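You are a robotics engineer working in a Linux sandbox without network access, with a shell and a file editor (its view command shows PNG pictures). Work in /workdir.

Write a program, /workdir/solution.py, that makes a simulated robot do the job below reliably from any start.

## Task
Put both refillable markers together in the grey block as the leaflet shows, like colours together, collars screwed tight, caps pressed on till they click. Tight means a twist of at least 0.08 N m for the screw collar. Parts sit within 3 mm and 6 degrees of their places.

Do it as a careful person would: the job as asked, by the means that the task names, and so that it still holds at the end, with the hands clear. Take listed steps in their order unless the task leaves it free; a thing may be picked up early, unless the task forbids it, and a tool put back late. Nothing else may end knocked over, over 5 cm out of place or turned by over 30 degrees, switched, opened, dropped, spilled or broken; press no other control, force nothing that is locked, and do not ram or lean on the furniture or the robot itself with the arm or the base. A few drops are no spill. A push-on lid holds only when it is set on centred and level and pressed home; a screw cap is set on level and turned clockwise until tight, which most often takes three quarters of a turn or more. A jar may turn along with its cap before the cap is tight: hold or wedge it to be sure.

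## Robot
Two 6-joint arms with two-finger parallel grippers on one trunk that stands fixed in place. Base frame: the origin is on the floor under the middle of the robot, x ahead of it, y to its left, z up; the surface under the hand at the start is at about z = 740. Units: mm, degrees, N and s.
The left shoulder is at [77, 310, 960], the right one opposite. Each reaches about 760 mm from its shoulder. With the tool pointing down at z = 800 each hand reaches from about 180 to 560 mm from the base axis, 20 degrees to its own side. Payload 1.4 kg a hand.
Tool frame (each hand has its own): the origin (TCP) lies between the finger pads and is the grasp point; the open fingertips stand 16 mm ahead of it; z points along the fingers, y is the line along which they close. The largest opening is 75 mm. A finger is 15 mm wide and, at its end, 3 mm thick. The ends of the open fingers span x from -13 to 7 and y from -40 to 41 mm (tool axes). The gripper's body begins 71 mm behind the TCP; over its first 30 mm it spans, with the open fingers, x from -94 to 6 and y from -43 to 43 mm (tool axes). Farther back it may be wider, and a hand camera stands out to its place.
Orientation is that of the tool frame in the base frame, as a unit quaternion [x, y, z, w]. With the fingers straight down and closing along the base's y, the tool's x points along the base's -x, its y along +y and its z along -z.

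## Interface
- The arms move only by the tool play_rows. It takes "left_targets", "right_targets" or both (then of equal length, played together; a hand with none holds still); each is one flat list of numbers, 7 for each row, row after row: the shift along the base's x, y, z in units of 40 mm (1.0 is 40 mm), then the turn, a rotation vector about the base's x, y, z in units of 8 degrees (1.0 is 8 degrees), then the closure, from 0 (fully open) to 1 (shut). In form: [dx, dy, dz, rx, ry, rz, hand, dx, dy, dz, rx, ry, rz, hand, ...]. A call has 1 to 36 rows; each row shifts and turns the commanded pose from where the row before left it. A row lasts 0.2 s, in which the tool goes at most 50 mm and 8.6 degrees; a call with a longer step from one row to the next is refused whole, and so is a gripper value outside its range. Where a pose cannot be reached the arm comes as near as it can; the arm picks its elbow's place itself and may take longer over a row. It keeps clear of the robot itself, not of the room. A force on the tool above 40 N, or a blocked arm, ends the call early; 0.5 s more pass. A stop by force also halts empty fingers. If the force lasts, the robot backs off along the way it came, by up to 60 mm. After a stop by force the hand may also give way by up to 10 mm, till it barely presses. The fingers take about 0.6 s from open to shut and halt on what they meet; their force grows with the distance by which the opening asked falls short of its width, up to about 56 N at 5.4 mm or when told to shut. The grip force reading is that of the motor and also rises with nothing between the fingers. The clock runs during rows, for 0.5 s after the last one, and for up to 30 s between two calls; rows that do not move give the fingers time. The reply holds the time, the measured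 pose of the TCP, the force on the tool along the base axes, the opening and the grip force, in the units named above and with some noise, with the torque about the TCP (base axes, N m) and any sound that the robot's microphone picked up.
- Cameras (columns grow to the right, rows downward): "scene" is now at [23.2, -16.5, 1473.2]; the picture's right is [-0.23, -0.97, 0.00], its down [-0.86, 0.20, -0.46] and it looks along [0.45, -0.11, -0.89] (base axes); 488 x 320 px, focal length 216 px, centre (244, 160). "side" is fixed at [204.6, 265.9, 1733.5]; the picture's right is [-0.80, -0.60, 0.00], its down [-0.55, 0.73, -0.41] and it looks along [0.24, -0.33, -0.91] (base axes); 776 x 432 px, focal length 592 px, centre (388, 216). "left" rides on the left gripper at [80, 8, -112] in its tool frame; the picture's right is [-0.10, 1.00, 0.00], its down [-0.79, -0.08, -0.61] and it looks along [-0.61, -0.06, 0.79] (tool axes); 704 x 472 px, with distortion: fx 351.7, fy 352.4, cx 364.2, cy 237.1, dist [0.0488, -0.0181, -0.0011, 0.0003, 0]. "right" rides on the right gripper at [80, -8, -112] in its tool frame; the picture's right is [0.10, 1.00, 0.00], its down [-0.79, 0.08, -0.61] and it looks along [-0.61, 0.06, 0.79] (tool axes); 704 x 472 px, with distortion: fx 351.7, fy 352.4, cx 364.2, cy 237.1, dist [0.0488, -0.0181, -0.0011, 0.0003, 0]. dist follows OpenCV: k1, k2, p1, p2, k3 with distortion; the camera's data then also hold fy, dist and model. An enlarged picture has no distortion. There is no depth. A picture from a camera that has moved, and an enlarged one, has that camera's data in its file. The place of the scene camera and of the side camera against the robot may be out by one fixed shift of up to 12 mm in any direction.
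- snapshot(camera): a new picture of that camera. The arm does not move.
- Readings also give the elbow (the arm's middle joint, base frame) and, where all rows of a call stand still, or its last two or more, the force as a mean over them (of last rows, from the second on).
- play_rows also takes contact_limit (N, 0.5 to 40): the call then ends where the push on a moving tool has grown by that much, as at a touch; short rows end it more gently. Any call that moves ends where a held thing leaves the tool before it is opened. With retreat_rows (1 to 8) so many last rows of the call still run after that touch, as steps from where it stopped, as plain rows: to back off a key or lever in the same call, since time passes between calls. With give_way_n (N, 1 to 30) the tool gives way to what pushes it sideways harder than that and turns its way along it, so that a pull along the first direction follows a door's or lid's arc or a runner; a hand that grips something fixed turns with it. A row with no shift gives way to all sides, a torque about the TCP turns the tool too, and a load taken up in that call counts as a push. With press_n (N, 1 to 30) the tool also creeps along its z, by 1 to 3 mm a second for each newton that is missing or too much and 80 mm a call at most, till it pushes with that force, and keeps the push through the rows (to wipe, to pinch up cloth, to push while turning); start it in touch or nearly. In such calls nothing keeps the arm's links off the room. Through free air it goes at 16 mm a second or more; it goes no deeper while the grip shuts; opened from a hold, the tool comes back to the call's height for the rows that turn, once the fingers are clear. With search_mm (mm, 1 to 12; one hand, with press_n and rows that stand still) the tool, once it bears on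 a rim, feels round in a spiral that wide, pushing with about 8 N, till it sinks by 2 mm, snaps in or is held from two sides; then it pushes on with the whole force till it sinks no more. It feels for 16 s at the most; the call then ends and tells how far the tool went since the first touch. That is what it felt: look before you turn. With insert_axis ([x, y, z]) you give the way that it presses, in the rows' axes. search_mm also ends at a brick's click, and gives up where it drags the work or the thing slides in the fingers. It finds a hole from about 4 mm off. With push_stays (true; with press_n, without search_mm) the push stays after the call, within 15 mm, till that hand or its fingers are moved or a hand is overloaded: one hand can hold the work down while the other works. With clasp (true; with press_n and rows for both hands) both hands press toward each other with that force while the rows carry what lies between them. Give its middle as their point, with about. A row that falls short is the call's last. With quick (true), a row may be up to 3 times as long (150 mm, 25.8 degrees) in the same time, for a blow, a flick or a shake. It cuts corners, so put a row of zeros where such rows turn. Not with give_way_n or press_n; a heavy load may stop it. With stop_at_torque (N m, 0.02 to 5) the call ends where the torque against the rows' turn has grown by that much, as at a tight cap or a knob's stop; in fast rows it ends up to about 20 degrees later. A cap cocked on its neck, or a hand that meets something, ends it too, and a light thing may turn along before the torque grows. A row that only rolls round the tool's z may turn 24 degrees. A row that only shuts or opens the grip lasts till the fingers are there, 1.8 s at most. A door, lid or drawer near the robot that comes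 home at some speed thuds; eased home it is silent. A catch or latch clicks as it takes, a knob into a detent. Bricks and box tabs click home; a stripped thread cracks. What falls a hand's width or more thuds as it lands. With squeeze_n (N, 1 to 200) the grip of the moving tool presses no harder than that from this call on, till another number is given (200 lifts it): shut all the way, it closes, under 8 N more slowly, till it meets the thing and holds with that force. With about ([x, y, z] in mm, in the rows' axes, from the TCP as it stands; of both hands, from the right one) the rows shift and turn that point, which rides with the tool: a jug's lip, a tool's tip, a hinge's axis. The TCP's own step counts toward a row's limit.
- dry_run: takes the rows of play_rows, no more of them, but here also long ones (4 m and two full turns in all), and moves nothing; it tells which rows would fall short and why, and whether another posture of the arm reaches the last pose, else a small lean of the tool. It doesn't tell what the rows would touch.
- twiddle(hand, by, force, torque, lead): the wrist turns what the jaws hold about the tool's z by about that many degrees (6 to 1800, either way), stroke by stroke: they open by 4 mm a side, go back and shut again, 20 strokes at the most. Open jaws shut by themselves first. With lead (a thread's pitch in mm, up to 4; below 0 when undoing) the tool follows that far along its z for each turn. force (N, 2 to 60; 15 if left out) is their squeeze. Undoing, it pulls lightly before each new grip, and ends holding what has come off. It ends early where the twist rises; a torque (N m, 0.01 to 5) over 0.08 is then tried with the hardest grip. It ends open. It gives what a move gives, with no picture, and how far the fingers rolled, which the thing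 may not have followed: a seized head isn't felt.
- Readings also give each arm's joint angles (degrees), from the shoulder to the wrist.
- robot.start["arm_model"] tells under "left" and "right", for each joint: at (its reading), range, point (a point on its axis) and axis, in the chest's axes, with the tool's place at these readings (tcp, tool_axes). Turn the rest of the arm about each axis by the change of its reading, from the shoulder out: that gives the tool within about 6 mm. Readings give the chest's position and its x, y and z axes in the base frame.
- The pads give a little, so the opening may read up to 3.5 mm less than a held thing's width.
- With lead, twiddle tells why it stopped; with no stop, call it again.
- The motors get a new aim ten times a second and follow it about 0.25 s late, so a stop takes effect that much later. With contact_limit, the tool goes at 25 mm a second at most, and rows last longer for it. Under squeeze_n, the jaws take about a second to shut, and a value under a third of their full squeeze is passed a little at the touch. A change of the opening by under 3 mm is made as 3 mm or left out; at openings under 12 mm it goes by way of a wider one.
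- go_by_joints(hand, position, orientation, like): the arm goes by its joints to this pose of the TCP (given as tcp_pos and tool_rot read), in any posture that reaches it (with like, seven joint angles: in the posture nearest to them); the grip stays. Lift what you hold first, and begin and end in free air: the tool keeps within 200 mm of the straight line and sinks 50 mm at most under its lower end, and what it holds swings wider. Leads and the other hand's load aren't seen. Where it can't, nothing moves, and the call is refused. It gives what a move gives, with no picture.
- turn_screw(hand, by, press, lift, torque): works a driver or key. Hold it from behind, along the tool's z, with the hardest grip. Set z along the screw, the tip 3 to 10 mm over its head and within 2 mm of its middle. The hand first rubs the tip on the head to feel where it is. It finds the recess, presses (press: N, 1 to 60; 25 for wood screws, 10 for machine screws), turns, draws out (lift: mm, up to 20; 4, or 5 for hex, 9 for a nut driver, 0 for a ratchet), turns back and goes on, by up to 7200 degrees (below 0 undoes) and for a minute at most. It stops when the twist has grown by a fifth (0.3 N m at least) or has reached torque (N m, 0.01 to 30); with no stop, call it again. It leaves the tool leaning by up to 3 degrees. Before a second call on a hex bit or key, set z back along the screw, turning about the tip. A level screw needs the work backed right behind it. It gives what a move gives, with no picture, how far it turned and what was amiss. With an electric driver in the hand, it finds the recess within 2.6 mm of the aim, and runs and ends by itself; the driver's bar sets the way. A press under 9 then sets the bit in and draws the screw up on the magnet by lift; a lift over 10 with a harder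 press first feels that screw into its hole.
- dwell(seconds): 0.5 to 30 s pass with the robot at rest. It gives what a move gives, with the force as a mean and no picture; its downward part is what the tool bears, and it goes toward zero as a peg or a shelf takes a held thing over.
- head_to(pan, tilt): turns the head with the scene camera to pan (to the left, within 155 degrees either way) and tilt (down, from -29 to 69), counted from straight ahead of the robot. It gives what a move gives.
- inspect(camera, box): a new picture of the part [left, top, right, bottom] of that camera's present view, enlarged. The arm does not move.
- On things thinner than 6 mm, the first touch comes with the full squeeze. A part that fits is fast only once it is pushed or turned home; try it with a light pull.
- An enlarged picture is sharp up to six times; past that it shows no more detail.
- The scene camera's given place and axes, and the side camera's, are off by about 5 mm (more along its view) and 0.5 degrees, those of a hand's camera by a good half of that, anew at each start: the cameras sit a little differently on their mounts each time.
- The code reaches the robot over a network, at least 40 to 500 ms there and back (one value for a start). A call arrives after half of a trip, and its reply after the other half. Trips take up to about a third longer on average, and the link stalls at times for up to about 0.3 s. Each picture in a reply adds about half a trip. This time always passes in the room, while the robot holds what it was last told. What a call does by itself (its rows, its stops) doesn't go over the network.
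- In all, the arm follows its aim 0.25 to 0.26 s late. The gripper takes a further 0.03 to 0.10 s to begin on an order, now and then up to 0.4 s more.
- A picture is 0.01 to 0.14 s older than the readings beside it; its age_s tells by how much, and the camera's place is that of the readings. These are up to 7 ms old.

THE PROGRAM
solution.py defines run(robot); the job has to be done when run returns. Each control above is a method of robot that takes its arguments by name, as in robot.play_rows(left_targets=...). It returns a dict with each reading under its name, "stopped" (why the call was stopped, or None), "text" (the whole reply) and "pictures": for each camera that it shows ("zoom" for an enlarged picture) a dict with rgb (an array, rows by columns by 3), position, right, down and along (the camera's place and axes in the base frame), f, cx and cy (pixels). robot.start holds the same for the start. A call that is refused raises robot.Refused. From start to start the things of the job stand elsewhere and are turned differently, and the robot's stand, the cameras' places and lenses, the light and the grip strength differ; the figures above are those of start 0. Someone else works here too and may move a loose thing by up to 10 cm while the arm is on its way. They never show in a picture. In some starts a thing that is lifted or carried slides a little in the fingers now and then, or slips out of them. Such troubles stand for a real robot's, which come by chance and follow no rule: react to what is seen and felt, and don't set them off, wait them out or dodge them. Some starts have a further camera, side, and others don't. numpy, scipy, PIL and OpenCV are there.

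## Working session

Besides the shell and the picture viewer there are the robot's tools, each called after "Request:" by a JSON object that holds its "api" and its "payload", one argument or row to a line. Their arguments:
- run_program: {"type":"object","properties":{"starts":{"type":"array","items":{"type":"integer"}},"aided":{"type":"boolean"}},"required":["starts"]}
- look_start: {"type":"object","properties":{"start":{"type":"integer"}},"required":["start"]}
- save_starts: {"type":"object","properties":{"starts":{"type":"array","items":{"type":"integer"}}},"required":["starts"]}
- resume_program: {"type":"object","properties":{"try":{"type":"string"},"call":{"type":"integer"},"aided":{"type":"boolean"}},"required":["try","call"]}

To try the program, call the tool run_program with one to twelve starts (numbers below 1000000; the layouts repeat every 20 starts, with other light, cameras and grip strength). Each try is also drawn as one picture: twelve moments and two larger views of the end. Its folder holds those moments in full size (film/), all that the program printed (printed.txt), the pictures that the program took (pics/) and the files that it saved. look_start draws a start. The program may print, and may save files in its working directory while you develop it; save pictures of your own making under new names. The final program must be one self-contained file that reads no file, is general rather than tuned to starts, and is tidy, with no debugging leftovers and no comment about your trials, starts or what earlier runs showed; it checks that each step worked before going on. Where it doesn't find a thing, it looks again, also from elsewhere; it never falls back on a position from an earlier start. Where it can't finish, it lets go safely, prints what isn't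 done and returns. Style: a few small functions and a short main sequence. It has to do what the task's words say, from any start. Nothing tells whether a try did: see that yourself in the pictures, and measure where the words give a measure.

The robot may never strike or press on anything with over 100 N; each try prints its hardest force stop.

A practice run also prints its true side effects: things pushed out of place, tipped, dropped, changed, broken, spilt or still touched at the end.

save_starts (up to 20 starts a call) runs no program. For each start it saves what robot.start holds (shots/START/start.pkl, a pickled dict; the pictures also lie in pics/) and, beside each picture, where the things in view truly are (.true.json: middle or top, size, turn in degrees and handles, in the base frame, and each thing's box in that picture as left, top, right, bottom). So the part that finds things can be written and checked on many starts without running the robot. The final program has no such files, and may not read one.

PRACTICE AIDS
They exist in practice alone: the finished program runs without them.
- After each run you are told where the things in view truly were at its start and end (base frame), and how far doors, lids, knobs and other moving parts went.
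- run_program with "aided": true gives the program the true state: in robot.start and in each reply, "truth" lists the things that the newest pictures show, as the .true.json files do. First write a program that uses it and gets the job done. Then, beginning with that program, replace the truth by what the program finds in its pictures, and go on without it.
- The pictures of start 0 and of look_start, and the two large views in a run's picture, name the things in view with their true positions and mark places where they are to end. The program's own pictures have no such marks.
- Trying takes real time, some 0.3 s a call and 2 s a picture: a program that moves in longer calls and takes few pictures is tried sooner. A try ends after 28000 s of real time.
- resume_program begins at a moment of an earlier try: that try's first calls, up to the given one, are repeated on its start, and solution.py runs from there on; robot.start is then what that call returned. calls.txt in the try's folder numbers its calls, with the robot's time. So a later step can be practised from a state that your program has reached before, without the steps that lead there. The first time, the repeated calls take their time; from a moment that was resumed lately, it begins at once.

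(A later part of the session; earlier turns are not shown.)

Request:
{"api": "run_program", "payload": {
  "starts": [101,104,107,112,118,136],
  "aided": true
}}

```text
start 101: the program ran to its end; ended at 49 s after 43 calls; force stops 0; side effects: none; picture: runs/035_start101/film.png
truly, at the start (base frame, mm): marker barrel middle [610.0, 135.0, 792.0], turned -90.0 degrees; mixing ball middle [470.0, 230.0, 760.0], turned -90.0 degrees; paint valve middle [470.0, 130.0, 765.0], turned -90.0 degrees; foam ring middle [535.0, 205.0, 755.0], turned -90.0 degrees; felt nib middle [470.0, 180.0, 767.0], turned -90.0 degrees; marker barrel middle [610.0, -135.0, 792.0], turned -90.0 degrees; mixing ball middle [470.0, -230.0, 760.0], turned -90.0 degrees; paint valve middle [470.0, -130.0, 765.0], turned -90.0 degrees; foam ring middle [535.0, -205.0, 755.0], turned -90.0 degrees; felt nib middle [470.0, -180.0, 767.0], turned -90.0 degrees; screw collar middle [537.0, 135.0, 771.0], turned -90.0 degrees; marker cap middle [610.0, 210.0, 782.0], turned -90.0 degrees; screw collar middle [537.0, -135.0, 771.0], turned -90.0 degrees; marker cap middle [610.0, -210.0, 782.0], turned -90.0 degrees; filling block middle [540.0, 0.0, 762.0], turned -90.0 degrees; marker ware board middle [540.0, 0.0, 749.0], turned -90.0 degrees
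truly, at the end (base frame, mm): marker barrel middle [610.0, 135.0, 792.0], turned -90.0 degrees; mixing ball middle [470.0, 230.0, 760.0], turned -90.0 degrees; paint valve middle [470.0, 130.0, 765.0], turned -90.0 degrees; foam ring middle [535.0, 205.0, 755.0], turned -90.0 degrees; felt nib middle [470.0, 180.0, 767.0], turned -90.0 degrees; marker barrel middle [610.0, -135.0, 792.0], turned -90.0 degrees; mixing ball middle [470.0, -230.0, 760.0], turned -90.0 degrees; paint valve middle [470.0, -130.0, 765.0], turned -90.0 degrees; foam ring middle [535.0, -205.0, 755.0], turned -90.0 degrees; felt nib middle [470.0, -180.0, 767.0], turned -90.0 degrees; screw collar middle [537.0, 135.0, 771.0], turned -90.0 degrees; marker cap middle [610.0, 210.0, 782.0], turned -90.0 degrees; screw collar middle [537.0, -135.0, 771.0], turned -90.0 degrees; marker cap middle [610.0, -210.0, 782.0], turned -90.0 degrees; filling block middle [540.0, 0.0, 762.0], turned -90.0 degrees; marker ware board middle [540.0, 0.0, 749.0], turned -90.0 degrees
^^^^^^^^^^^^^^^^^^^^^^^^
  File "solution.py", line 1211, in call
    log("    ", h[0], len(rows), (rows[:, :6].sum(0) * ROW).round(1), {a: b for a, b in k.items() if 'targets' not in a} or '', 't', r['time'], 'F', r[h + '_wrist_force'], 'M', r[h + '_moment'], 'op', r[h + '_opening'], r[h + '_grasp_force'], r['stopped'] or '', snd or '')
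                                                                                                                                     ~^^^^^^^^
KeyError: 'time'

start 104: the program ran to its end; ended at 55 s after 43 calls; force stops 0; side effects: none; picture: runs/035_start104/film.png
truly, at the start (base frame, mm): marker barrel middle [610.0, 135.0, 792.0], turned -90.0 degrees; mixing ball middle [470.0, 230.0, 760.0], turned -90.0 degrees; paint valve middle [470.0, 130.0, 765.0], turned -90.0 degrees; foam ring middle [535.0, 205.0, 755.0], turned -90.0 degrees; felt nib middle [470.0, 180.0, 767.0], turned -90.0 degrees; marker barrel middle [610.0, -135.0, 792.0], turned -90.0 degrees; mixing ball middle [470.0, -230.0, 760.0], turned -90.0 degrees; paint valve middle [470.0, -130.0, 765.0], turned -90.0 degrees; foam ring middle [535.0, -205.0, 755.0], turned -90.0 degrees; felt nib middle [470.0, -180.0, 767.0], turned -90.0 degrees; screw collar middle [537.0, 135.0, 771.0], turned -90.0 degrees; marker cap middle [610.0, 210.0, 782.0], turned -90.0 degrees; screw collar middle [537.0, -135.0, 771.0], turned -90.0 degrees; marker cap middle [610.0, -210.0, 782.0], turned -90.0 degrees
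truly, at the end (base frame, mm): marker barrel middle [610.0, 135.0, 792.0], turned -90.0 degrees; mixing ball middle [470.0, 230.0, 760.0], turned -90.0 degrees; paint valve middle [470.0, 130.0, 765.0], turned -90.0 degrees; foam ring middle [535.0, 205.0, 755.0], turned -90.0 degrees; felt nib middle [470.0, 180.0, 767.0], turned -90.0 degrees; marker barrel middle [610.0, -135.0, 792.0], turned -90.0 degrees; mixing ball middle [470.0, -230.0, 760.0], turned -90.0 degrees; paint valve middle [470.0, -130.0, 765.0], turned -90.0 degrees; foam ring middle [535.0, -205.0, 755.0], turned -90.0 degrees; felt nib middle [470.0, -180.0, 767.0], turned -90.0 degrees; screw collar middle [537.0, 135.0, 771.0], turned -90.0 degrees; marker cap middle [610.0, 210.0, 782.0], turned -90.0 degrees; screw collar middle [537.0, -135.0, 771.0], turned -90.0 degrees; marker cap middle [610.0, -210.0, 782.0], turned -90.0 degrees; filling block middle [540.0, 0.0, 762.0], turned -90.0 degrees; marker ware board middle [540.0, 0.0, 749.0], turned -90.0 degrees
^^^^^^^^^^^^^^^^^^^^^^^^
  File "solution.py", line 1211, in call
    log("    ", h[0], len(rows), (rows[:, :6].sum(0) * ROW).round(1), {a: b for a, b in k.items() if 'targets' not in a} or '', 't', r['time'], 'F', r[h + '_wrist_force'], 'M', r[h + '_moment'], 'op', r[h + '_opening'], r[h + '_grasp_force'], r['stopped'] or '', snd or '')
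                                                                                                                                     ~^^^^^^^^
KeyError: 'time'

start 107: the program ran to its end; ended at 50 s after 43 calls; force stops 0; side effects: none; picture: runs/035_start107/film.png
truly, at the start (base frame, mm): marker barrel middle [610.0, 135.0, 792.0], turned -90.0 degrees; mixing ball middle [470.0, 230.0, 760.0], turned -90.0 degrees; paint valve middle [470.0, 130.0, 765.0], turned -90.0 degrees; foam ring middle [535.0, 205.0, 755.0], turned -90.0 degrees; felt nib middle [470.0, 180.0, 767.0], turned -90.0 degrees; marker barrel middle [610.0, -135.0, 792.0], turned -90.0 degrees; mixing ball middle [470.0, -230.0, 760.0], turned -90.0 degrees; paint valve middle [470.0, -130.0, 765.0], turned -90.0 degrees; foam ring middle [535.0, -205.0, 755.0], turned -90.0 degrees; felt nib middle [470.0, -180.0, 767.0], turned -90.0 degrees; screw collar middle [537.0, 135.0, 771.0], turned -90.0 degrees; marker cap middle [610.0, 210.0, 782.0], turned -90.0 degrees; screw collar middle [537.0, -135.0, 771.0], turned -90.0 degrees; marker cap middle [610.0, -210.0, 782.0], turned -90.0 degrees; filling block middle [540.0, 0.0, 762.0], turned -90.0 degrees; marker ware board middle [540.0, 0.0, 749.0], turned -90.0 degrees
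truly, at the end (base frame, mm): marker barrel middle [610.0, 135.0, 792.0], turned -90.0 degrees; mixing ball middle [470.0, 230.0, 760.0], turned -90.0 degrees; paint valve middle [470.0, 130.0, 765.0], turned -90.0 degrees; foam ring middle [535.0, 205.0, 755.0], turned -90.0 degrees; felt nib middle [470.0, 180.0, 767.0], turned -90.0 degrees; marker barrel middle [610.0, -135.0, 792.0], turned -90.0 degrees; mixing ball middle [470.0, -230.0, 760.0], turned -90.0 degrees; paint valve middle [470.0, -130.0, 765.0], turned -90.0 degrees; foam ring middle [535.0, -205.0, 755.0], turned -90.0 degrees; felt nib middle [470.0, -180.0, 767.0], turned -90.0 degrees; screw collar middle [537.0, 135.0, 771.0], turned -90.0 degrees; marker cap middle [610.0, 210.0, 782.0], turned -90.0 degrees; screw collar middle [537.0, -135.0, 771.0], turned -90.0 degrees; marker cap middle [610.0, -210.0, 782.0], turned -90.0 degrees; filling block middle [540.0, 0.0, 762.0], turned -90.0 degrees; marker ware board middle [540.0, 0.0, 749.0], turned -90.0 degrees
^^^^^^^^^^^^^^^^^^^^^^^^
  File "solution.py", line 1211, in call
    log("    ", h[0], len(rows), (rows[:, :6].sum(0) * ROW).round(1), {a: b for a, b in k.items() if 'targets' not in a} or '', 't', r['time'], 'F', r[h + '_wrist_force'], 'M', r[h + '_moment'], 'op', r[h + '_opening'], r[h + '_grasp_force'], r['stopped'] or '', snd or '')
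                                                                                                                                     ~^^^^^^^^
KeyError: 'time'

start 112: the program ran to its end; ended at 55 s after 43 calls; force stops 0; side effects: none; picture: runs/035_start112/film.png
truly, at the start (base frame, mm): marker barrel middle [610.0, 135.0, 792.0], turned -90.0 degrees; mixing ball middle [470.0, 230.0, 760.0], turned -90.0 degrees; paint valve middle [470.0, 130.0, 765.0], turned -90.0 degrees; foam ring middle [535.0, 205.0, 755.0], turned -90.0 degrees; felt nib middle [470.0, 180.0, 767.0], turned -90.0 degrees; marker barrel middle [610.0, -135.0, 792.0], turned -90.0 degrees; mixing ball middle [470.0, -230.0, 760.0], turned -90.0 degrees; paint valve middle [470.0, -130.0, 765.0], turned -90.0 degrees; foam ring middle [535.0, -205.0, 755.0], turned -90.0 degrees; felt nib middle [470.0, -180.0, 767.0], turned -90.0 degrees; screw collar middle [537.0, 135.0, 771.0], turned -90.0 degrees; marker cap middle [610.0, 210.0, 782.0], turned -90.0 degrees; screw collar middle [537.0, -135.0, 771.0], turned -90.0 degrees; marker cap middle [610.0, -210.0, 782.0], turned -90.0 degrees; filling block middle [540.0, 0.0, 762.0], turned -90.0 degrees; marker ware board middle [540.0, 0.0, 749.0], turned -90.0 degrees
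truly, at the end (base frame, mm): marker barrel middle [610.0, 135.0, 792.0], turned -90.0 degrees; mixing ball middle [470.0, 230.0, 760.0], turned -90.0 degrees; paint valve middle [470.0, 130.0, 765.0], turned -90.0 degrees; foam ring middle [535.0, 205.0, 755.0], turned -90.0 degrees; felt nib middle [470.0, 180.0, 767.0], turned -90.0 degrees; marker barrel middle [610.0, -135.0, 792.0], turned -90.0 degrees; mixing ball middle [470.0, -230.0, 760.0], turned -90.0 degrees; paint valve middle [470.0, -130.0, 765.0], turned -90.0 degrees; foam ring middle [535.0, -205.0, 755.0], turned -90.0 degrees; felt nib middle [470.0, -180.0, 767.0], turned -90.0 degrees; screw collar middle [537.0, 135.0, 771.0], turned -90.0 degrees; marker cap middle [610.0, 210.0, 782.0], turned -90.0 degrees; screw collar middle [537.0, -135.0, 771.0], turned -90.0 degrees; marker cap middle [610.0, -210.0, 782.0], turned -90.0 degrees; filling block middle [540.0, 0.0, 762.0], turned -90.0 degrees; marker ware board middle [540.0, 0.0, 749.0], turned -90.0 degrees
^^^^^^^^^^^^^^^^^^^^^^^^
  File "solution.py", line 1211, in call
    log("    ", h[0], len(rows), (rows[:, :6].sum(0) * ROW).round(1), {a: b for a, b in k.items() if 'targets' not in a} or '', 't', r['time'], 'F', r[h + '_wrist_force'], 'M', r[h + '_moment'], 'op', r[h + '_opening'], r[h + '_grasp_force'], r['stopped'] or '', snd or '')
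                                                                                                                                     ~^^^^^^^^
KeyError: 'time'

start 118: the program ran to its end; ended at 43 s after 43 calls; force stops 0; side effects: none; picture: runs/035_start118/film.png
truly, at the start (base frame, mm): marker barrel middle [610.0, 135.0, 792.0], turned -90.0 degrees; mixing ball middle [470.0, 230.0, 760.0], turned -90.0 degrees; paint valve middle [470.0, 130.0, 765.0], turned -90.0 degrees; foam ring middle [535.0, 205.0, 755.0], turned -90.0 degrees; felt nib middle [470.0, 180.0, 767.0], turned -90.0 degrees; marker barrel middle [610.0, -135.0, 792.0], turned -90.0 degrees; mixing ball middle [470.0, -230.0, 760.0], turned -90.0 degrees; paint valve middle [470.0, -130.0, 765.0], turned -90.0 degrees; foam ring middle [535.0, -205.0, 755.0], turned -90.0 degrees; felt nib middle [470.0, -180.0, 767.0], turned -90.0 degrees; screw collar middle [537.0, 135.0, 771.0], turned -90.0 degrees; marker cap middle [610.0, 210.0, 782.0], turned -90.0 degrees; screw collar middle [537.0, -135.0, 771.0], turned -90.0 degrees; marker cap middle [610.0, -210.0, 782.0], turned -90.0 degrees
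truly, at the end (base frame, mm): marker barrel middle [610.0, 135.0, 792.0], turned -90.0 degrees; mixing ball middle [470.0, 230.0, 760.0], turned -90.0 degrees; paint valve middle [470.0, 130.0, 765.0], turned -90.0 degrees; foam ring middle [535.0, 205.0, 755.0], turned -90.0 degrees; felt nib middle [470.0, 180.0, 767.0], turned -90.0 degrees; marker barrel middle [610.0, -135.0, 792.0], turned -90.0 degrees; mixing ball middle [470.0, -230.0, 760.0], turned -90.0 degrees; paint valve middle [470.0, -130.0, 765.0], turned -90.0 degrees; foam ring middle [535.0, -205.0, 755.0], turned -90.0 degrees; felt nib middle [470.0, -180.0, 767.0], turned -90.0 degrees; screw collar middle [537.0, 135.0, 771.0], turned -90.0 degrees; marker cap middle [610.0, 210.0, 782.0], turned -90.0 degrees; screw collar middle [537.0, -135.0, 771.0], turned -90.0 degrees; marker cap middle [610.0, -210.0, 782.0], turned -90.0 degrees; filling block middle [540.0, 0.0, 762.0], turned -90.0 degrees; marker ware board middle [540.0, 0.0, 749.0], turned -90.0 degrees
^^^^^^^^^^^^^^^^^^^^^^^^
  File "solution.py", line 1211, in call
    log("    ", h[0], len(rows), (rows[:, :6].sum(0) * ROW).round(1), {a: b for a, b in k.items() if 'targets' not in a} or '', 't', r['time'], 'F', r[h + '_wrist_force'], 'M', r[h + '_moment'], 'op', r[h + '_opening'], r[h + '_grasp_force'], r['stopped'] or '', snd or '')
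                                                                                                                                     ~^^^^^^^^
KeyError: 'time'

start 136: the program ran to its end; ended at 53 s after 43 calls; force stops 0; side effects: none; picture: runs/035_start136/film.png
truly, at the start (base frame, mm): marker barrel middle [610.0, 135.0, 792.0], turned -90.0 degrees; paint valve middle [470.0, 130.0, 765.0], turned -90.0 degrees; foam ring middle [535.0, 205.0, 755.0], turned -90.0 degrees; felt nib middle [470.0, 180.0, 767.0], turned -90.0 degrees; marker barrel middle [610.0, -135.0, 792.0], turned -90.0 degrees; paint valve middle [470.0, -130.0, 765.0], turned -90.0 degrees; foam ring middle [535.0, -205.0, 755.0], turned -90.0 degrees; felt nib middle [470.0, -180.0, 767.0], turned -90.0 degrees; screw collar middle [537.0, 135.0, 771.0], turned -90.0 degrees; marker cap middle [610.0, 210.0, 782.0], turned -90.0 degrees; screw collar middle [537.0, -135.0, 771.0], turned -90.0 degrees; marker cap middle [610.0, -210.0, 782.0], turned -90.0 degrees
truly, at the end (base frame, mm): marker barrel middle [610.0, 135.0, 792.0], turned -90.0 degrees; mixing ball middle [470.0, 230.0, 760.0], turned -90.0 degrees; paint valve middle [470.0, 130.0, 765.0], turned -90.0 degrees; foam ring middle [535.0, 205.0, 755.0], turned -90.0 degrees; felt nib middle [470.0, 180.0, 767.0], turned -90.0 degrees; marker barrel middle [610.0, -135.0, 792.0], turned -90.0 degrees; mixing ball middle [470.0, -230.0, 760.0], turned -90.0 degrees; paint valve middle [470.0, -130.0, 765.0], turned -90.0 degrees; foam ring middle [535.0, -205.0, 755.0], turned -90.0 degrees; felt nib middle [470.0, -180.0, 767.0], turned -90.0 degrees; screw collar middle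 [537.0, 135.0, 771.0], turned -90.0 degrees; marker cap middle [610.0, 210.0, 782.0], turned -90.0 degrees; screw collar middle [537.0, -135.0, 771.0], turned -90.0 degrees; marker cap middle [610.0, -210.0, 782.0], turned -90.0 degrees; filling block middle [540.0, 0.0, 762.0], turned -90.0 degrees; marker ware board middle [540.0, 0.0, 749.0], turned -90.0 degrees
^^^^^^^^^^^^^^^^^^^^^^^^
  File "solution.py", line 1211, in call
    log("    ", h[0], len(rows), (rows[:, :6].sum(0) * ROW).round(1), {a: b for a, b in k.items() if 'targets' not in a} or '', 't', r['time'], 'F', r[h + '_wrist_force'], 'M', r[h + '_moment'], 'op', r[h + '_opening'], r[h + '_grasp_force'], r['stopped'] or '', snd or '')
                                                                                                                                     ~^^^^^^^^
KeyError: 'time'
```

```bash
cd /workdir && cat src/z_dev.py && cat mk.sh fin.py rs.sh && wc -l src/*.py
```

```text
# ================= development only
import pickle as _pk, traceback as _tb, os as _os, sys as _sys
np.set_printoptions(suppress=True, precision=2, linewidth=220)
_LOG, _N, _ROWS = [], [0], []
def log(*a):
    _LOG.append(f"[{_N[0]}] " + " ".join(f"{x:.2f}" if isinstance(x, float) else str(x) for x in a))
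    if a[0] == 'TROUBLE': print(_LOG[-1][:70].replace('TROUBLE the', ''))
_fit = fit
_K = [0]
def fit(view, things, others, pivot, spread, reach, squash=0):
    q, P = _fit(view, things, others, pivot, spread, reach, squash); M = P[0] @ inv(things[0].pose)
    name = getattr(things[0], 'name', 'board' if things[0].solids is BOARD else 'thing').replace(' ', '_') + ('+' if len(things) > 1 else '')
    log("  far" if reach else "  fit", name, "q", float(q), "d", gap(np.eye(4), inv(pivot) @ M @ pivot), "at", (M @ pivot)[:3, 3])
    keep = view.__dict__.get('_last') == name and reach and view._near is not None and q < view._near + .1 / len(things) * (view._near > .65)
    view._near = None if reach else q
    if DRAW and not keep:
        tr = [Thing(t.solids, p) for t, p in zip(things, P)]
        im = view.__dict__.setdefault('_im', view.rgb[..., ::-1].copy())
        if view.__dict__.get('_last') == name: im[:] = view.rgb[..., ::-1]
        view._last = name
        for p in view.outline(tr, [o for o in others if o not in things] + tr)[1]:
            cv2.circle(im, tuple(int(c) for c in p * 16), 12, (255, 0, 255) if q > .55 else (0, 0, 255), -1, 16, 4)
        cv2.imwrite(f"o{_N[0]:03d}.jpg", im)
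    return q, P
class _Robot:
    def __init__(s, r): s._r = r; s.start = r.start; s.Refused = r.Refused; _ROWS.append((0, 'start', {}, dict(r.start)))
    def __getattr__(s, n):
        def call(**k):
            r = getattr(s._r, n)(**k); _N[0] += 1
            for h in ('left', 'right'):
                if h + '_targets' in k:
                    rows = np.reshape(k[h + '_targets'], (-1, 7))
                    snd = [l for l in r['text'].split('\n') if l and not l.startswith(('left', 'right', 'time', 'chest', 'head'))]
                    log("    ", h[0], len(rows), (rows[:, :6].sum(0) * ROW).round(1), {a: b for a, b in k.items() if 'targets' not in a} or '', 't', r['time'], 'F', r[h + '_wrist_force'], 'M', r[h + '_moment'], 'op', r[h + '_opening'], r[h + '_grasp_force'], r['stopped'] or '', snd or '')
                    _ROWS.append((_N[0], h, k, {a: b for a, b in r.items() if a != 'pictures'}))
            if r.get('truth'): _ROWS.append((_N[0], 'truth', k, r['truth']))
            return r
        return call
_run = run
DRAW = True
def run(robot):
    try: _run(_Robot(robot))
    except Exception:
        log(_tb.format_exc()); print(_tb.format_exc()[-500:])
    open('log.txt', 'w').write('\n'.join(_LOG) + '\n'); _pk.dump(_ROWS, open('rows.pkl', 'wb'))

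def save(bench, **more):
    if more:
        pack = lambda v: {k: x for k, x in v.__dict__.items() if k in ('rgb', 'f', 'size', 'centre', 'pose', 'read')} if isinstance(v, View) else v
        more['others'] = [(getattr(o, 'name', None), o.pose) for o in more['others']]
        return _pk.dump({k: pack(v) for k, v in more.items()}, open(f'made{_N[0]}.pkl', 'wb'))
    arms = [{k: v for k, v in a.__dict__.items() if k in ('aim', 'closure', 'usual', 'clicked', 'errors', 'doubt', 'mount', 'jaws', 'hold', 'model', 'chest')} | dict(load=a.load and a.load.name, cam={k: v for k, v in a.camera.__dict__.items() if k in ('f', 'size', 'centre')}) for a in bench.arms.values()]
    st = dict(arms=arms, board=bench.board.pose, block=bench.block.pose, parts=[(p.pose, p.placed, p.done) for p in bench.parts], head={k: v for k, v in bench.head.__dict__.items() if k in ('f', 'size', 'centre', 'pose', 'read')}, n=_N[0])
    _pk.dump(st, open(f'state{_N[0]}.pkl', 'wb')); log('saved')
def restore(robot, blob):
    import base64
    st = _pk.loads(base64.b64decode(blob)); b = Bench.__new__(Bench); b.robot = robot; _N[0] = st['n']
    b.board, b.block = Thing(BOARD, st['board']), Thing(BLOCK, st['block'])
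    b.parts = [Part(colour, noun) for noun in KINDS for colour in POCKETS]
    for p, v in zip(b.parts, st['parts']): p.pose, p.placed, p.done = v
    b.head = View.__new__(View); b.head.__dict__.update(st['head']); b.arms = {}
    for side, d in zip(('left', 'right'), st['arms']):
        a = Arm.__new__(Arm); a.__dict__.update(d); a.robot, a.side, a.reply, a.sign = robot, side, robot.start, 1 if side == 'left' else -1
        if side + '_tcp_pos' not in a.reply: a.reply = robot.dwell(seconds=.5)
        a.camera = View.__new__(View); a.camera.__dict__.update(d['cam']); a.load = next((p for p in b.parts if p.name == d['load']), None)
        a.note(a.read_tool()); b.arms['orange' if side == 'left' else 'blue'] = a
    return b
#!/bin/sh
# mk.sh [extra.py [state.pkl]]
cd /workdir; cat src/a_shapes.py src/b_vision.py src/c_arm.py src/d_*.py > core.py; cat core.py $1 src/z_dev.py > solution.py
[ -n "$2" ] && echo "BLOB = '$(base64 -w0 $2)'" >> solution.py
python3 -c "import solution"
"""builds the clean solution.py from src/"""
import re
s=''.join(open(f'/workdir/src/{n}.py').read() for n in ('a_shapes','b_vision','c_arm','d_task'))
s=''.join(l for l in s.splitlines(True) if not re.search(r'(?<![\w.])(log|save)\(',l))
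open('/workdir/solution.py','w').write(s); compile(s,'s','exec'); print(len(s.splitlines()),'lines, widest',max(map(len,s.splitlines())))
#!/bin/sh
for d in /workdir/runs/$1_start*; do echo "== ${d##*start}"; grep -h -E "RESULT|DROP|Trouble [^d]|Error" $d/log.txt | grep -v "RESULT.* False True" | sed -E 's/Trouble the //; s/orange/o/; s/blue/b/; s/\.[0-9]* *([] ])/\1/g; s/RESULT (. [a-z]+) (True|False) (True|False).*/=\3/' | cut -c1-90 | tr '\n' ';'; echo; done
cat /workdir/runs/$1_start*/log.txt | grep RESULT | awk '$5=="True"{n++; ok+=($6=="True")} END{print ok"/"n}'
  210 src/a_shapes.py
  158 src/b_vision.py
  163 src/c_arm.py
  602 src/d_task.py
  273 src/old_task.py
   35 src/x1.py
   36 src/x2.py
   22 src/x3.py
   31 src/x4.py
   47 src/x5.py
   21 src/x6.py
   42 src/x7.py
   10 src/x8.py
   69 src/z_dev.py
 1719 total
```

```bash
cd /workdir && cat src/a_shapes.py src/b_vision.py
```

```text
"""Put two refillable markers together in the filling block, in the leaflet's order.

Everything is found by laying the outlines of known shapes on the edges in the pictures.
The head camera finds board, block and parts. Each hand's camera then tells where that hand
truly is, how a part sits in its fingers, and how far the part is from its seat.
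Units are mm, degrees and N. A pose is a 4 x 4 matrix; a part's origin is the middle of its foot.
"""
from collections import namedtuple
from functools import partial
from itertools import product

import cv2
import numpy as np
from numpy.linalg import inv, norm, solve
from scipy.spatial import ConvexHull
from scipy.spatial.transform import Rotation


class Trouble(Exception):
    """A step did not work."""


# ---------------------------------------------------------------- poses

DOWN = np.array([0, 0, -1.])


def frame(place=(0, 0, 0), turn=(0, 0, 0)):
    pose = np.eye(4)
    pose[:3, :3] = cv2.Rodrigues(np.radians(np.array(turn, float)))[0]
    pose[:3, 3] = place
    return pose


def apply(pose, points):
    return np.asarray(points, float) @ pose[:3, :3].T + pose[:3, 3]


def gap(start, end):
    """Shift and turn from one pose to another, along the base axes."""
    turn = Rotation.from_matrix(end[:3, :3] @ start[:3, :3].T).as_rotvec(degrees=True)
    return np.r_[end[:3, 3] - start[:3, 3], turn]


def moved(pose, step):
    """The pose after a shift and a turn about its own origin, along the base axes."""
    return frame(pose[:3, 3] + step[:3], step[3:]) @ frame(-pose[:3, 3]) @ pose


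def up(height):
    return frame((0, 0, height))


def spin(angle):
    return frame(turn=(0, 0, angle))


def yaw_of(pose):
    return np.degrees(np.arctan2(-pose[0, 1], pose[1, 1]))


def tilt_of(pose):
    return np.degrees(np.arccos(np.clip(pose[2, 2], -1, 1)))


def slant_of(pose):
    """How far the pose's z is tilted towards x."""
    return np.degrees(np.arctan2(pose[0, 2], pose[2, 2]))


def upright(pose, yaw=None):
    return frame(pose[:3, 3], (0, 0, yaw_of(pose) if yaw is None else yaw))


# ---------------------------------------------------------------- shapes

def line(a, b, step):
    """Points along an edge, with their tangents."""
    count = max(2, int(norm(b - a) / step))
    return a + (np.arange(count)[:, None] + .5) / count * (b - a), np.tile((b - a) / norm(b - a), (count, 1))


class Rim:
    """A level rectangle that shows as an edge and hides nothing."""

    def __init__(self, centre, half_x, half_y, step):
        corners = centre + np.array([(1, 1, 0), (1, -1, 0), (-1, -1, 0), (-1, 1, 0)]) * (half_x, half_y, 0.)
        self.sides = [line(corners[i - 1], corners[i], step) for i in range(4)]

    def edges(self, eye):
        return self.sides

    def hides(self, points, eye, grow):
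        return np.zeros(len(points), bool)


class Hull:
    """A convex solid, given by its corners."""

    def __init__(self, corners, step):
        self.hull, self.step = ConvexHull(list(corners)), step

    def edges(self, eye):
        hull = self.hull
        facing = hull.equations @ np.r_[eye, 1] > 0
        return [line(*hull.points[np.delete(hull.simplices[face], side)], self.step)
                for face, side in np.argwhere(facing[:, None] & ~facing[hull.neighbors])]

    def hides(self, points, eye, grow):
        normals, offsets = self.hull.equations[:, :3].T, self.hull.equations[:, 3]
        rate = (eye - points) @ normals + 1e-9
        crossing = (grow - offsets - points @ normals) / rate
        return np.where(rate < 0, crossing, 0).max(1, initial=0) < np.where(rate > 0, crossing, 1).min(1, initial=1)


class Lathe:
    """A solid of revolution: its profile and the circles that show on it, as (radius, height)."""

    def __init__(self, profile, circles=()):
        self.r, self.z = np.array([(0, profile[0][1]), *profile, (0, profile[-1][1])], float).T
        self.circles = circles

    def edges(self, eye):
        def at(radius, angle, height):
            angle = angle + np.arctan2(eye[1], eye[0])
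            return np.stack([radius * np.cos(angle), radius * np.sin(angle), height + 0 * angle], -1)

        r, z, dr, dz = self.r, self.z, np.diff(self.r), np.diff(self.z)
        around = np.linspace(0, 2 * np.pi, 72, endpoint=False)
        swing, level = np.hypot(*eye[:2]) * dz, r[:-1] * dz + dr * (eye[2] - z[:-1])
        facing = swing[:, None] * np.cos(around) > level[:, None]
        arcs = [(radius, around, height) for radius, height in self.circles]
        arcs += [(r[i], around[facing[i - 1] != facing[i]], z[i])
                 for i in range(1, len(dr)) if dr[i - 1] * dz[i] > dz[i - 1] * dr[i]]
        flanks = [line(at(r[i], angle, z[i]), at(r[i + 1], angle, z[i + 1]), 1.)
                  for i in np.flatnonzero(abs(level) < swing)
                  for angle in np.arccos(level[i] / swing[i]) * np.array([-1, 1])]
        return flanks + [(at(*arc), at(1, arc[1] + np.pi / 2, 0)) for arc in arcs]

    def hides(self, points, eye, grow):
        ray = eye - points + 1e-9
        nearest = -(points * ray)[:, :2].sum(1) / (ray[:, :2] ** 2).sum(1)
        hidden = np.zeros(len(points), bool)
        for i in np.flatnonzero(np.diff(self.z) > .3):
            ends = np.sort(((self.z[i:i + 2] + (-grow, grow))[:, None] - points[:, 2]) / ray[:, 2], 0)
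            along = np.clip(nearest, np.maximum(ends[0], 0), ends[1])
            x, y, z = (points + along[:, None] * ray).T
            hidden |= (along >= 0) & (along < 1) & (np.hypot(x, y) < np.interp(z, self.z[i:i + 2], self.r[i:i + 2]) + grow)
        return hidden


class Thing:
    """Some solids at a pose. Edges of other things are not trusted within its halo."""

    def __init__(self, solids, pose=None, halo=-.3):
        self.solids, self.pose, self.halo = solids, pose, halo

    def hides(self, points, eye, grow):
        back = inv(self.pose)
        return np.any([solid.hides(apply(back, points), apply(back, eye), grow) for solid in self.solids], 0)

    def edges(self, eye, others=()):
        """Edge points that the eye sees, with their tangents."""
        local = apply(inv(self.pose), eye)
        points, tangents = map(np.vstack, zip(*[edge for solid in self.solids for edge in solid.edges(local)]))
        points, tangents = apply(self.pose, points), tangents @ self.pose[:3, :3].T
        seen = ~self.hides(points, eye, -.08)
        for other in others:
            if other is not self:
                seen &= ~other.hides(points, eye, other.halo)
        return points[seen], tangents[seen]


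FINGERTIP = [(16, -2.6, 1.3, 2.5), (15.5, -3.3, .15, 3), (-1.7, -18.8, .15, 6), (-11, -28.2, .3, 7.7)]
SHANK = [(-9.5, -28, .3, 7.5), (-33, -52, 2.5, 18), (-71, -90, 6, 34), (-100, -90, 6, 34)]


def finger_pair(sections, opening):
    """A piece of both fingers in the tool frame. A section is (z, least x, inner y, outer y)."""
    return [Hull([(x, side * (opening / 2 + y), z) for z, far, *faces in sections for x in (far, 7.5) for y in faces], .6)
            for side in (1, -1)]


def finger_points(opening):
    """Points strewn over both fingers, most thickly near their corners."""
    random, pieces = np.random.default_rng(0), finger_pair(FINGERTIP, opening) + finger_pair(SHANK, opening)
    return np.vstack([random.dirichlet([.1] * len(piece.hull.points), 200) @ piece.hull.points for piece in pieces])


# ---------------------------------------------------------------- the kit

TABLE_Z, BOARD_TOP = 740, 10
HALF_BOARD, HALF_BLOCK = (115, 270), (34.9, 84.9)
BOARD = [Rim((0, 0, 0), *HALF_BOARD, 8)]
RACKS = [Hull(product((-85, -55), (110 * side, 200 * side), (0, 8)), 3) for side in (1, -1)]
POCKETS = {"orange": 45, "blue": -45}
POCKET_FLOOR, BLOCK_TOP = 9, 24
BLOCK = [Hull(product(*np.outer(HALF_BLOCK, (-1, 1)), (2, BLOCK_TOP)), 3),
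         *[Rim((0, y, BLOCK_TOP), 16.7, 16.7, 2) for y in POCKETS.values()]]

THREAD = [(radius, 72.5 + 3 * turn + rise) for turn in range(4) for radius, rise in ((10, -1.4), (11, 0))]
BARREL = [Hull(product((-15.7, 15.7), (-15.7, 15.7), (.3, 15.7)), 1.5),
          Lathe([(16, 16), (16, 69), (15, 70), (10, 70), *THREAD, (10.25, 84)], [(16.1, 24.8), (16.1, 60.8), (9.15, 84)])]
BALL, BALL_GLINT = [[Lathe([(r * np.sin(a), 6 - r * np.cos(a)) for a in np.linspace(.15, 3, 11)])] for r in (6, 4.5)]
BALL_CUP = [Lathe([(8, -4), (8, 1.8), (7.7, 2.15)], [(8, 1.8)])]
VALVE = [Lathe([(6.5, 0), (7.75, 1.2), (7.75, 18), (10.5, 18), (10.5, 20), (7, 20), (7, 29.8), (5.8, 31)], [(10.5, 20), (5.8, 31)])]
RING = [Lathe([(10.1, 0), (10.5, .4), (10.5, 9.6), (10.1, 10)])]
COLLAR = [Lathe([(13.75, 0), (13.75, 29), (9.25, 33), (9.25, 42)], [(9.25, 42), (7.35, 42)])]
NIB = [Lathe([(5, 0), (6, 1), (6, 25), (5.75, 27), (5.2, 29), (3.95, 31), (2.5, 32.3), (1, 33)])]
CAP = [Lathe([(16.75, 0), (16.75, 63), (15, 65)], [(15.1, 0), (16.75, 0), (16.75, 63), (15, 65)])]


# ---------------------------------------------------------------- pictures

class View:
    """A picture without distortion, with the pose that its camera is believed to have."""

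    def __init__(self, picture, pose=None):
        self.rgb, self.f = picture["rgb"], picture["f"]
        self.size = np.array(self.rgb.shape[1::-1])
        self.centre = np.array([picture["cx"], picture["cy"]]) - .5
        if "dist" in picture:
            lens = np.array([[self.f, 0, self.centre[0]], [0, picture["fy"], self.centre[1]], [0, 0, 1]])
            ideal = np.array([[self.f, 0, self.centre[0]], [0, self.f, self.centre[1]], [0, 0, 1]])
            self.rgb = cv2.undistort(self.rgb, lens, np.array(picture["dist"]), None, ideal)
        self.light = cv2.GaussianBlur(np.float32(255 * (self.rgb / 255) ** 1.5), (0, 0), 1.)
        self.read = frame(picture["position"])
        axes = np.array([picture[axis] for axis in ("right", "down", "along")]).T
        self.read[:3, :3] = Rotation.from_matrix(axes).as_matrix()
        self.pose = self.read if pose is None else pose

    def project(self, points):
        local = apply(inv(self.pose), points)
        return self.centre + self.f * local[..., :2] / np.maximum(local[..., 2:], 1)

    def box(self, points):
        """The part of this view to enlarge so that it shows these points."""
        pixels = np.clip(self.project(points), 0, self.size)
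        size = self.size * max(1 / 6, *np.ptp(pixels, axis=0) / self.size)
        corner = np.clip((pixels.min(0) + pixels.max(0) - size) / 2, 0, self.size - size)
        return [int(edge) for edge in (*corner, *(corner + size))]

    def outline(self, things, others=(), margin=5):
        """The things' edge points in view, their pixels and the edges' normals there."""
        points, tangents = map(np.vstack, zip(*[thing.edges(self.pose[:3, 3], others) for thing in things]))
        pixels = self.project(points)
        along = self.project(points + .01 * tangents) - pixels
        normals = along[:, ::-1] * (1, -1) / (norm(along, axis=1, keepdims=True) + 1e-12)
        inside = np.all((pixels > margin) & (pixels < self.size - 1 - margin), 1)
        return points[inside], pixels[inside], normals[inside]

    def slopes(self, place, normals, count):
        """How far outline points go along their normals for each of the numbers that place them."""
        start, *others = [self.project(place(step)) for step in .01 * np.eye(count + 1, count, -1)]
        return ((others - start) * normals).sum(2).T / .01

    def edge_field(self, blur):
        """For each pixel, how clear an edge it lies on, as a vector at twice the angle of the edge's normal."""
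        dx, dy = (cv2.Sobel(self.light, cv2.CV_32F, *order) / 4 for order in ((1, 0), (0, 1)))
        field = np.dstack([(dx * dx - dy * dy).sum(2), (2 * dx * dy).sum(2)])
        field = cv2.GaussianBlur(field / ((dx * dx + dy * dy).sum(2) + 300)[..., None], (0, 0), blur)
        field[[0, -1]] = field[:, [0, -1]] = 0
        return field

    def nearest_edges(self, pixels, normals, reach):
        """For each point: how far along its normal the best edge lies, and how clear it is (0 to 1)."""
        across = pixels[:, None] + np.arange(-reach - 2, reach + 3)[:, None] * normals[:, None]
        along = (normals[:, ::-1] * (1, -1))[:, None]
        colours = np.mean([sample(self.light, across + k * along) for k in (-1.5, 0, 1.5)], 0)
        strength = norm(colours[:, 2:] - colours[:, :-2], axis=2)
        middle = strength[:, 1:-1]
        peak = (middle >= strength[:, :-2]) & (middle > strength[:, 2:])
        best = (peak * middle / (middle + 25) * np.exp(-.7 * np.linspace(-1, 1, 2 * reach + 1) ** 2)).argmax(1)
        rows = np.arange(len(pixels))
        a, b, c = (strength[rows, best + k] for k in range(3))
        fraction = np.clip(.5 * (a - c) / np.minimum(a - 2 * b + c, -1e-6), -.5, .5)
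        return best - reach + fraction, peak[rows, best] * b ** 2 / (b ** 2 + 60)

    def mask(self, colour):
        """The pixels that show this colour; all of them for None."""
        r, g, b = cv2.split(cv2.blur(self.rgb, (5, 5)) + 5.)
        glints = cv2.cornerMinEigenVal(np.log(np.float32(self.rgb[..., 0]) + 20), 7) > .017
        shade, grey = g / np.percentile(g, 75), (b > .73 * r) & (b < 1.35 * r)
        return {"orange": (r > 1.35 * g) & (r > 1.7 * b), "blue": (b > 1.35 * r) & (b > r + 35),
                "green": (g > 1.25 * r) & (g > 1.15 * b), "black": shade < .55, "white": grey & ~glints & (shade > .55),
                "chrome": grey & glints & (shade > .4), None: g > 0}[colour]


def sample(image, pixels):
    return cv2.remap(image, np.float32(pixels), None, cv2.INTER_LINEAR, borderMode=cv2.BORDER_REPLICATE)


def scores(field, outlines, normals):
    """How well each of some outlines, all with these normals, lies on edges."""
    angle = 2 * np.arctan2(normals[:, 1], normals[:, 0])
    found = sample(field, outlines)
    return (found[..., 0] @ np.cos(angle) + found[..., 1] @ np.sin(angle)) / len(normals)


def rough_offsets(view, outlines, normals, reach):
    """How far along its normals the first outline is from the best of all, each tried at every shift within reach."""
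    stride = 1 + reach / 12
    field, some = view.edge_field(.6 * stride + .5), slice(None, None, 1 + len(normals) // 160)
    shifts = np.mgrid[-reach:reach + .1:stride, -reach:reach + .1:stride].reshape(2, -1).T[:, None]
    outlines = outlines - (outlines - outlines[0]).mean(1, keepdims=True)
    found = np.array([scores(field, outline[some] + shifts, normals[some]) for outline in outlines])
    best, shift = np.unravel_index(found.argmax(), found.shape)
    return ((outlines[best] + shifts[shift] - outlines[0]) * normals).sum(1)


def fit(view, things, others, pivot, spread, wide, squash=0):
    """Move things together till their outlines lie on the picture's edges, after a wide search if asked.

    spread is how far they may have shifted and turned in the pivot's axes, and how far the last may have slid
    along its own axis; squash is by about how many percent they are flattened along the pivot's y.
    Returns the share of the outline that lies on edges, and the things' poses.
    """
    def poses(x):
        motion = pivot @ frame(x[:3], x[3:6]) @ np.diag([1, 1 - x[7] / 100, 1, 1]) @ inv(pivot)
        return [motion @ thing.pose @ up(x[6] * (thing is things[-1])) for thing in things]

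    def place(step):
        return np.vstack([apply(pose @ inv(thing.pose), own[0]) for pose, thing, own in zip(poses(x + step), trial, outlines)])

    x, spread = np.r_[np.zeros(7), squash], np.r_[np.r_[spread, 0][:7], squash] + .01
    others = [other for other in others if other not in things]
    per_mm, random = view.f / norm(pivot[:3, 3] - view.pose[:3, 3]), np.random.default_rng(0)
    for share, window in [(1, 1000), (.6, 1000), (.3, 1000)] * wide + [(0, window) for window in (12, 9, 7, 5, 3, 2, 2)[wide:]]:
        trial = [Thing(thing.solids, pose) for thing, pose in zip(things, poses(x))]
        outlines = [view.outline([thing], others + trial) for thing in trial]
        _, pixels, normals = map(np.vstack, zip(*outlines))
        if len(pixels) < 15:
            return 0., poses(0 * x)
        if share:
            draws = view.project([place(draw * spread) for draw in (0, *random.normal(0, share, (60, 8)))])
            offsets, clarity = rough_offsets(view, draws, normals, 2 + 2.5 * share * per_mm * max(spread[:3])), 1.
        else:
            offsets, clarity = view.nearest_edges(pixels, normals, window)
        step, slopes, stiffness = np.zeros(8), view.slopes(place, normals, 8), len(pixels) / 15 / spread ** 2
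        for scale in (1, .6, .4, .3, .3):
            weighted = slopes.T * clarity / (1 + ((offsets - slopes @ step) / (scale * window)) ** 2) ** 2
            step = solve(weighted @ slopes + np.diag(stiffness), weighted @ offsets - stiffness * x)
        x += step
    return np.mean((clarity > .3) & (abs(offsets - slopes @ step) < 1.2 + .05 * per_mm)), poses(np.r_[x[:7], 0])


def search(view, solids, area, span, step, postures, colour=None, heights=(0,), others=()):
    """Slide a shape in each posture over a level area; return the best score of its outline and the pose there.

    Its axis has to show the colour at these heights, and the others must not hide the last of them.
    """
    field, best = view.edge_field(.3), (0., area)
    mask = view.mask(colour) & (cv2.blur(norm(field, axis=2), (41, 41)) > .03)
    grid = np.mgrid[-span[0]:span[0] + .1:step, -span[1]:span[1] + .1:step, 0:1].reshape(3, -1).T @ area[:3, :3].T
    for pose in area @ np.array(postures):
        shifts = grid
        for spot in apply(pose, np.outer(heights, (0, 0, 1))):
            x, y = np.clip(np.rint(view.project(spot + shifts)), 0, view.size - 1).astype(int).T
            shifts = shifts[mask[y, x]]
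        for other in others:
            shifts = shifts[~other.hides(spot + shifts, view.pose[:3, 3], other.halo + 1.3)]
        points, _, normals = view.outline([Thing(solids, pose)], margin=-np.inf)
        points, normals = points[::1 + len(points) // 90], normals[::1 + len(points) // 90]
        for first in range(0, len(shifts), 2000):
            found = scores(field, view.project(points + shifts[first:first + 2000, None]), normals)
            if found.max() > best[0]:
                best = found.max(), frame(shifts[first + found.argmax()]) @ pose
    return best
```

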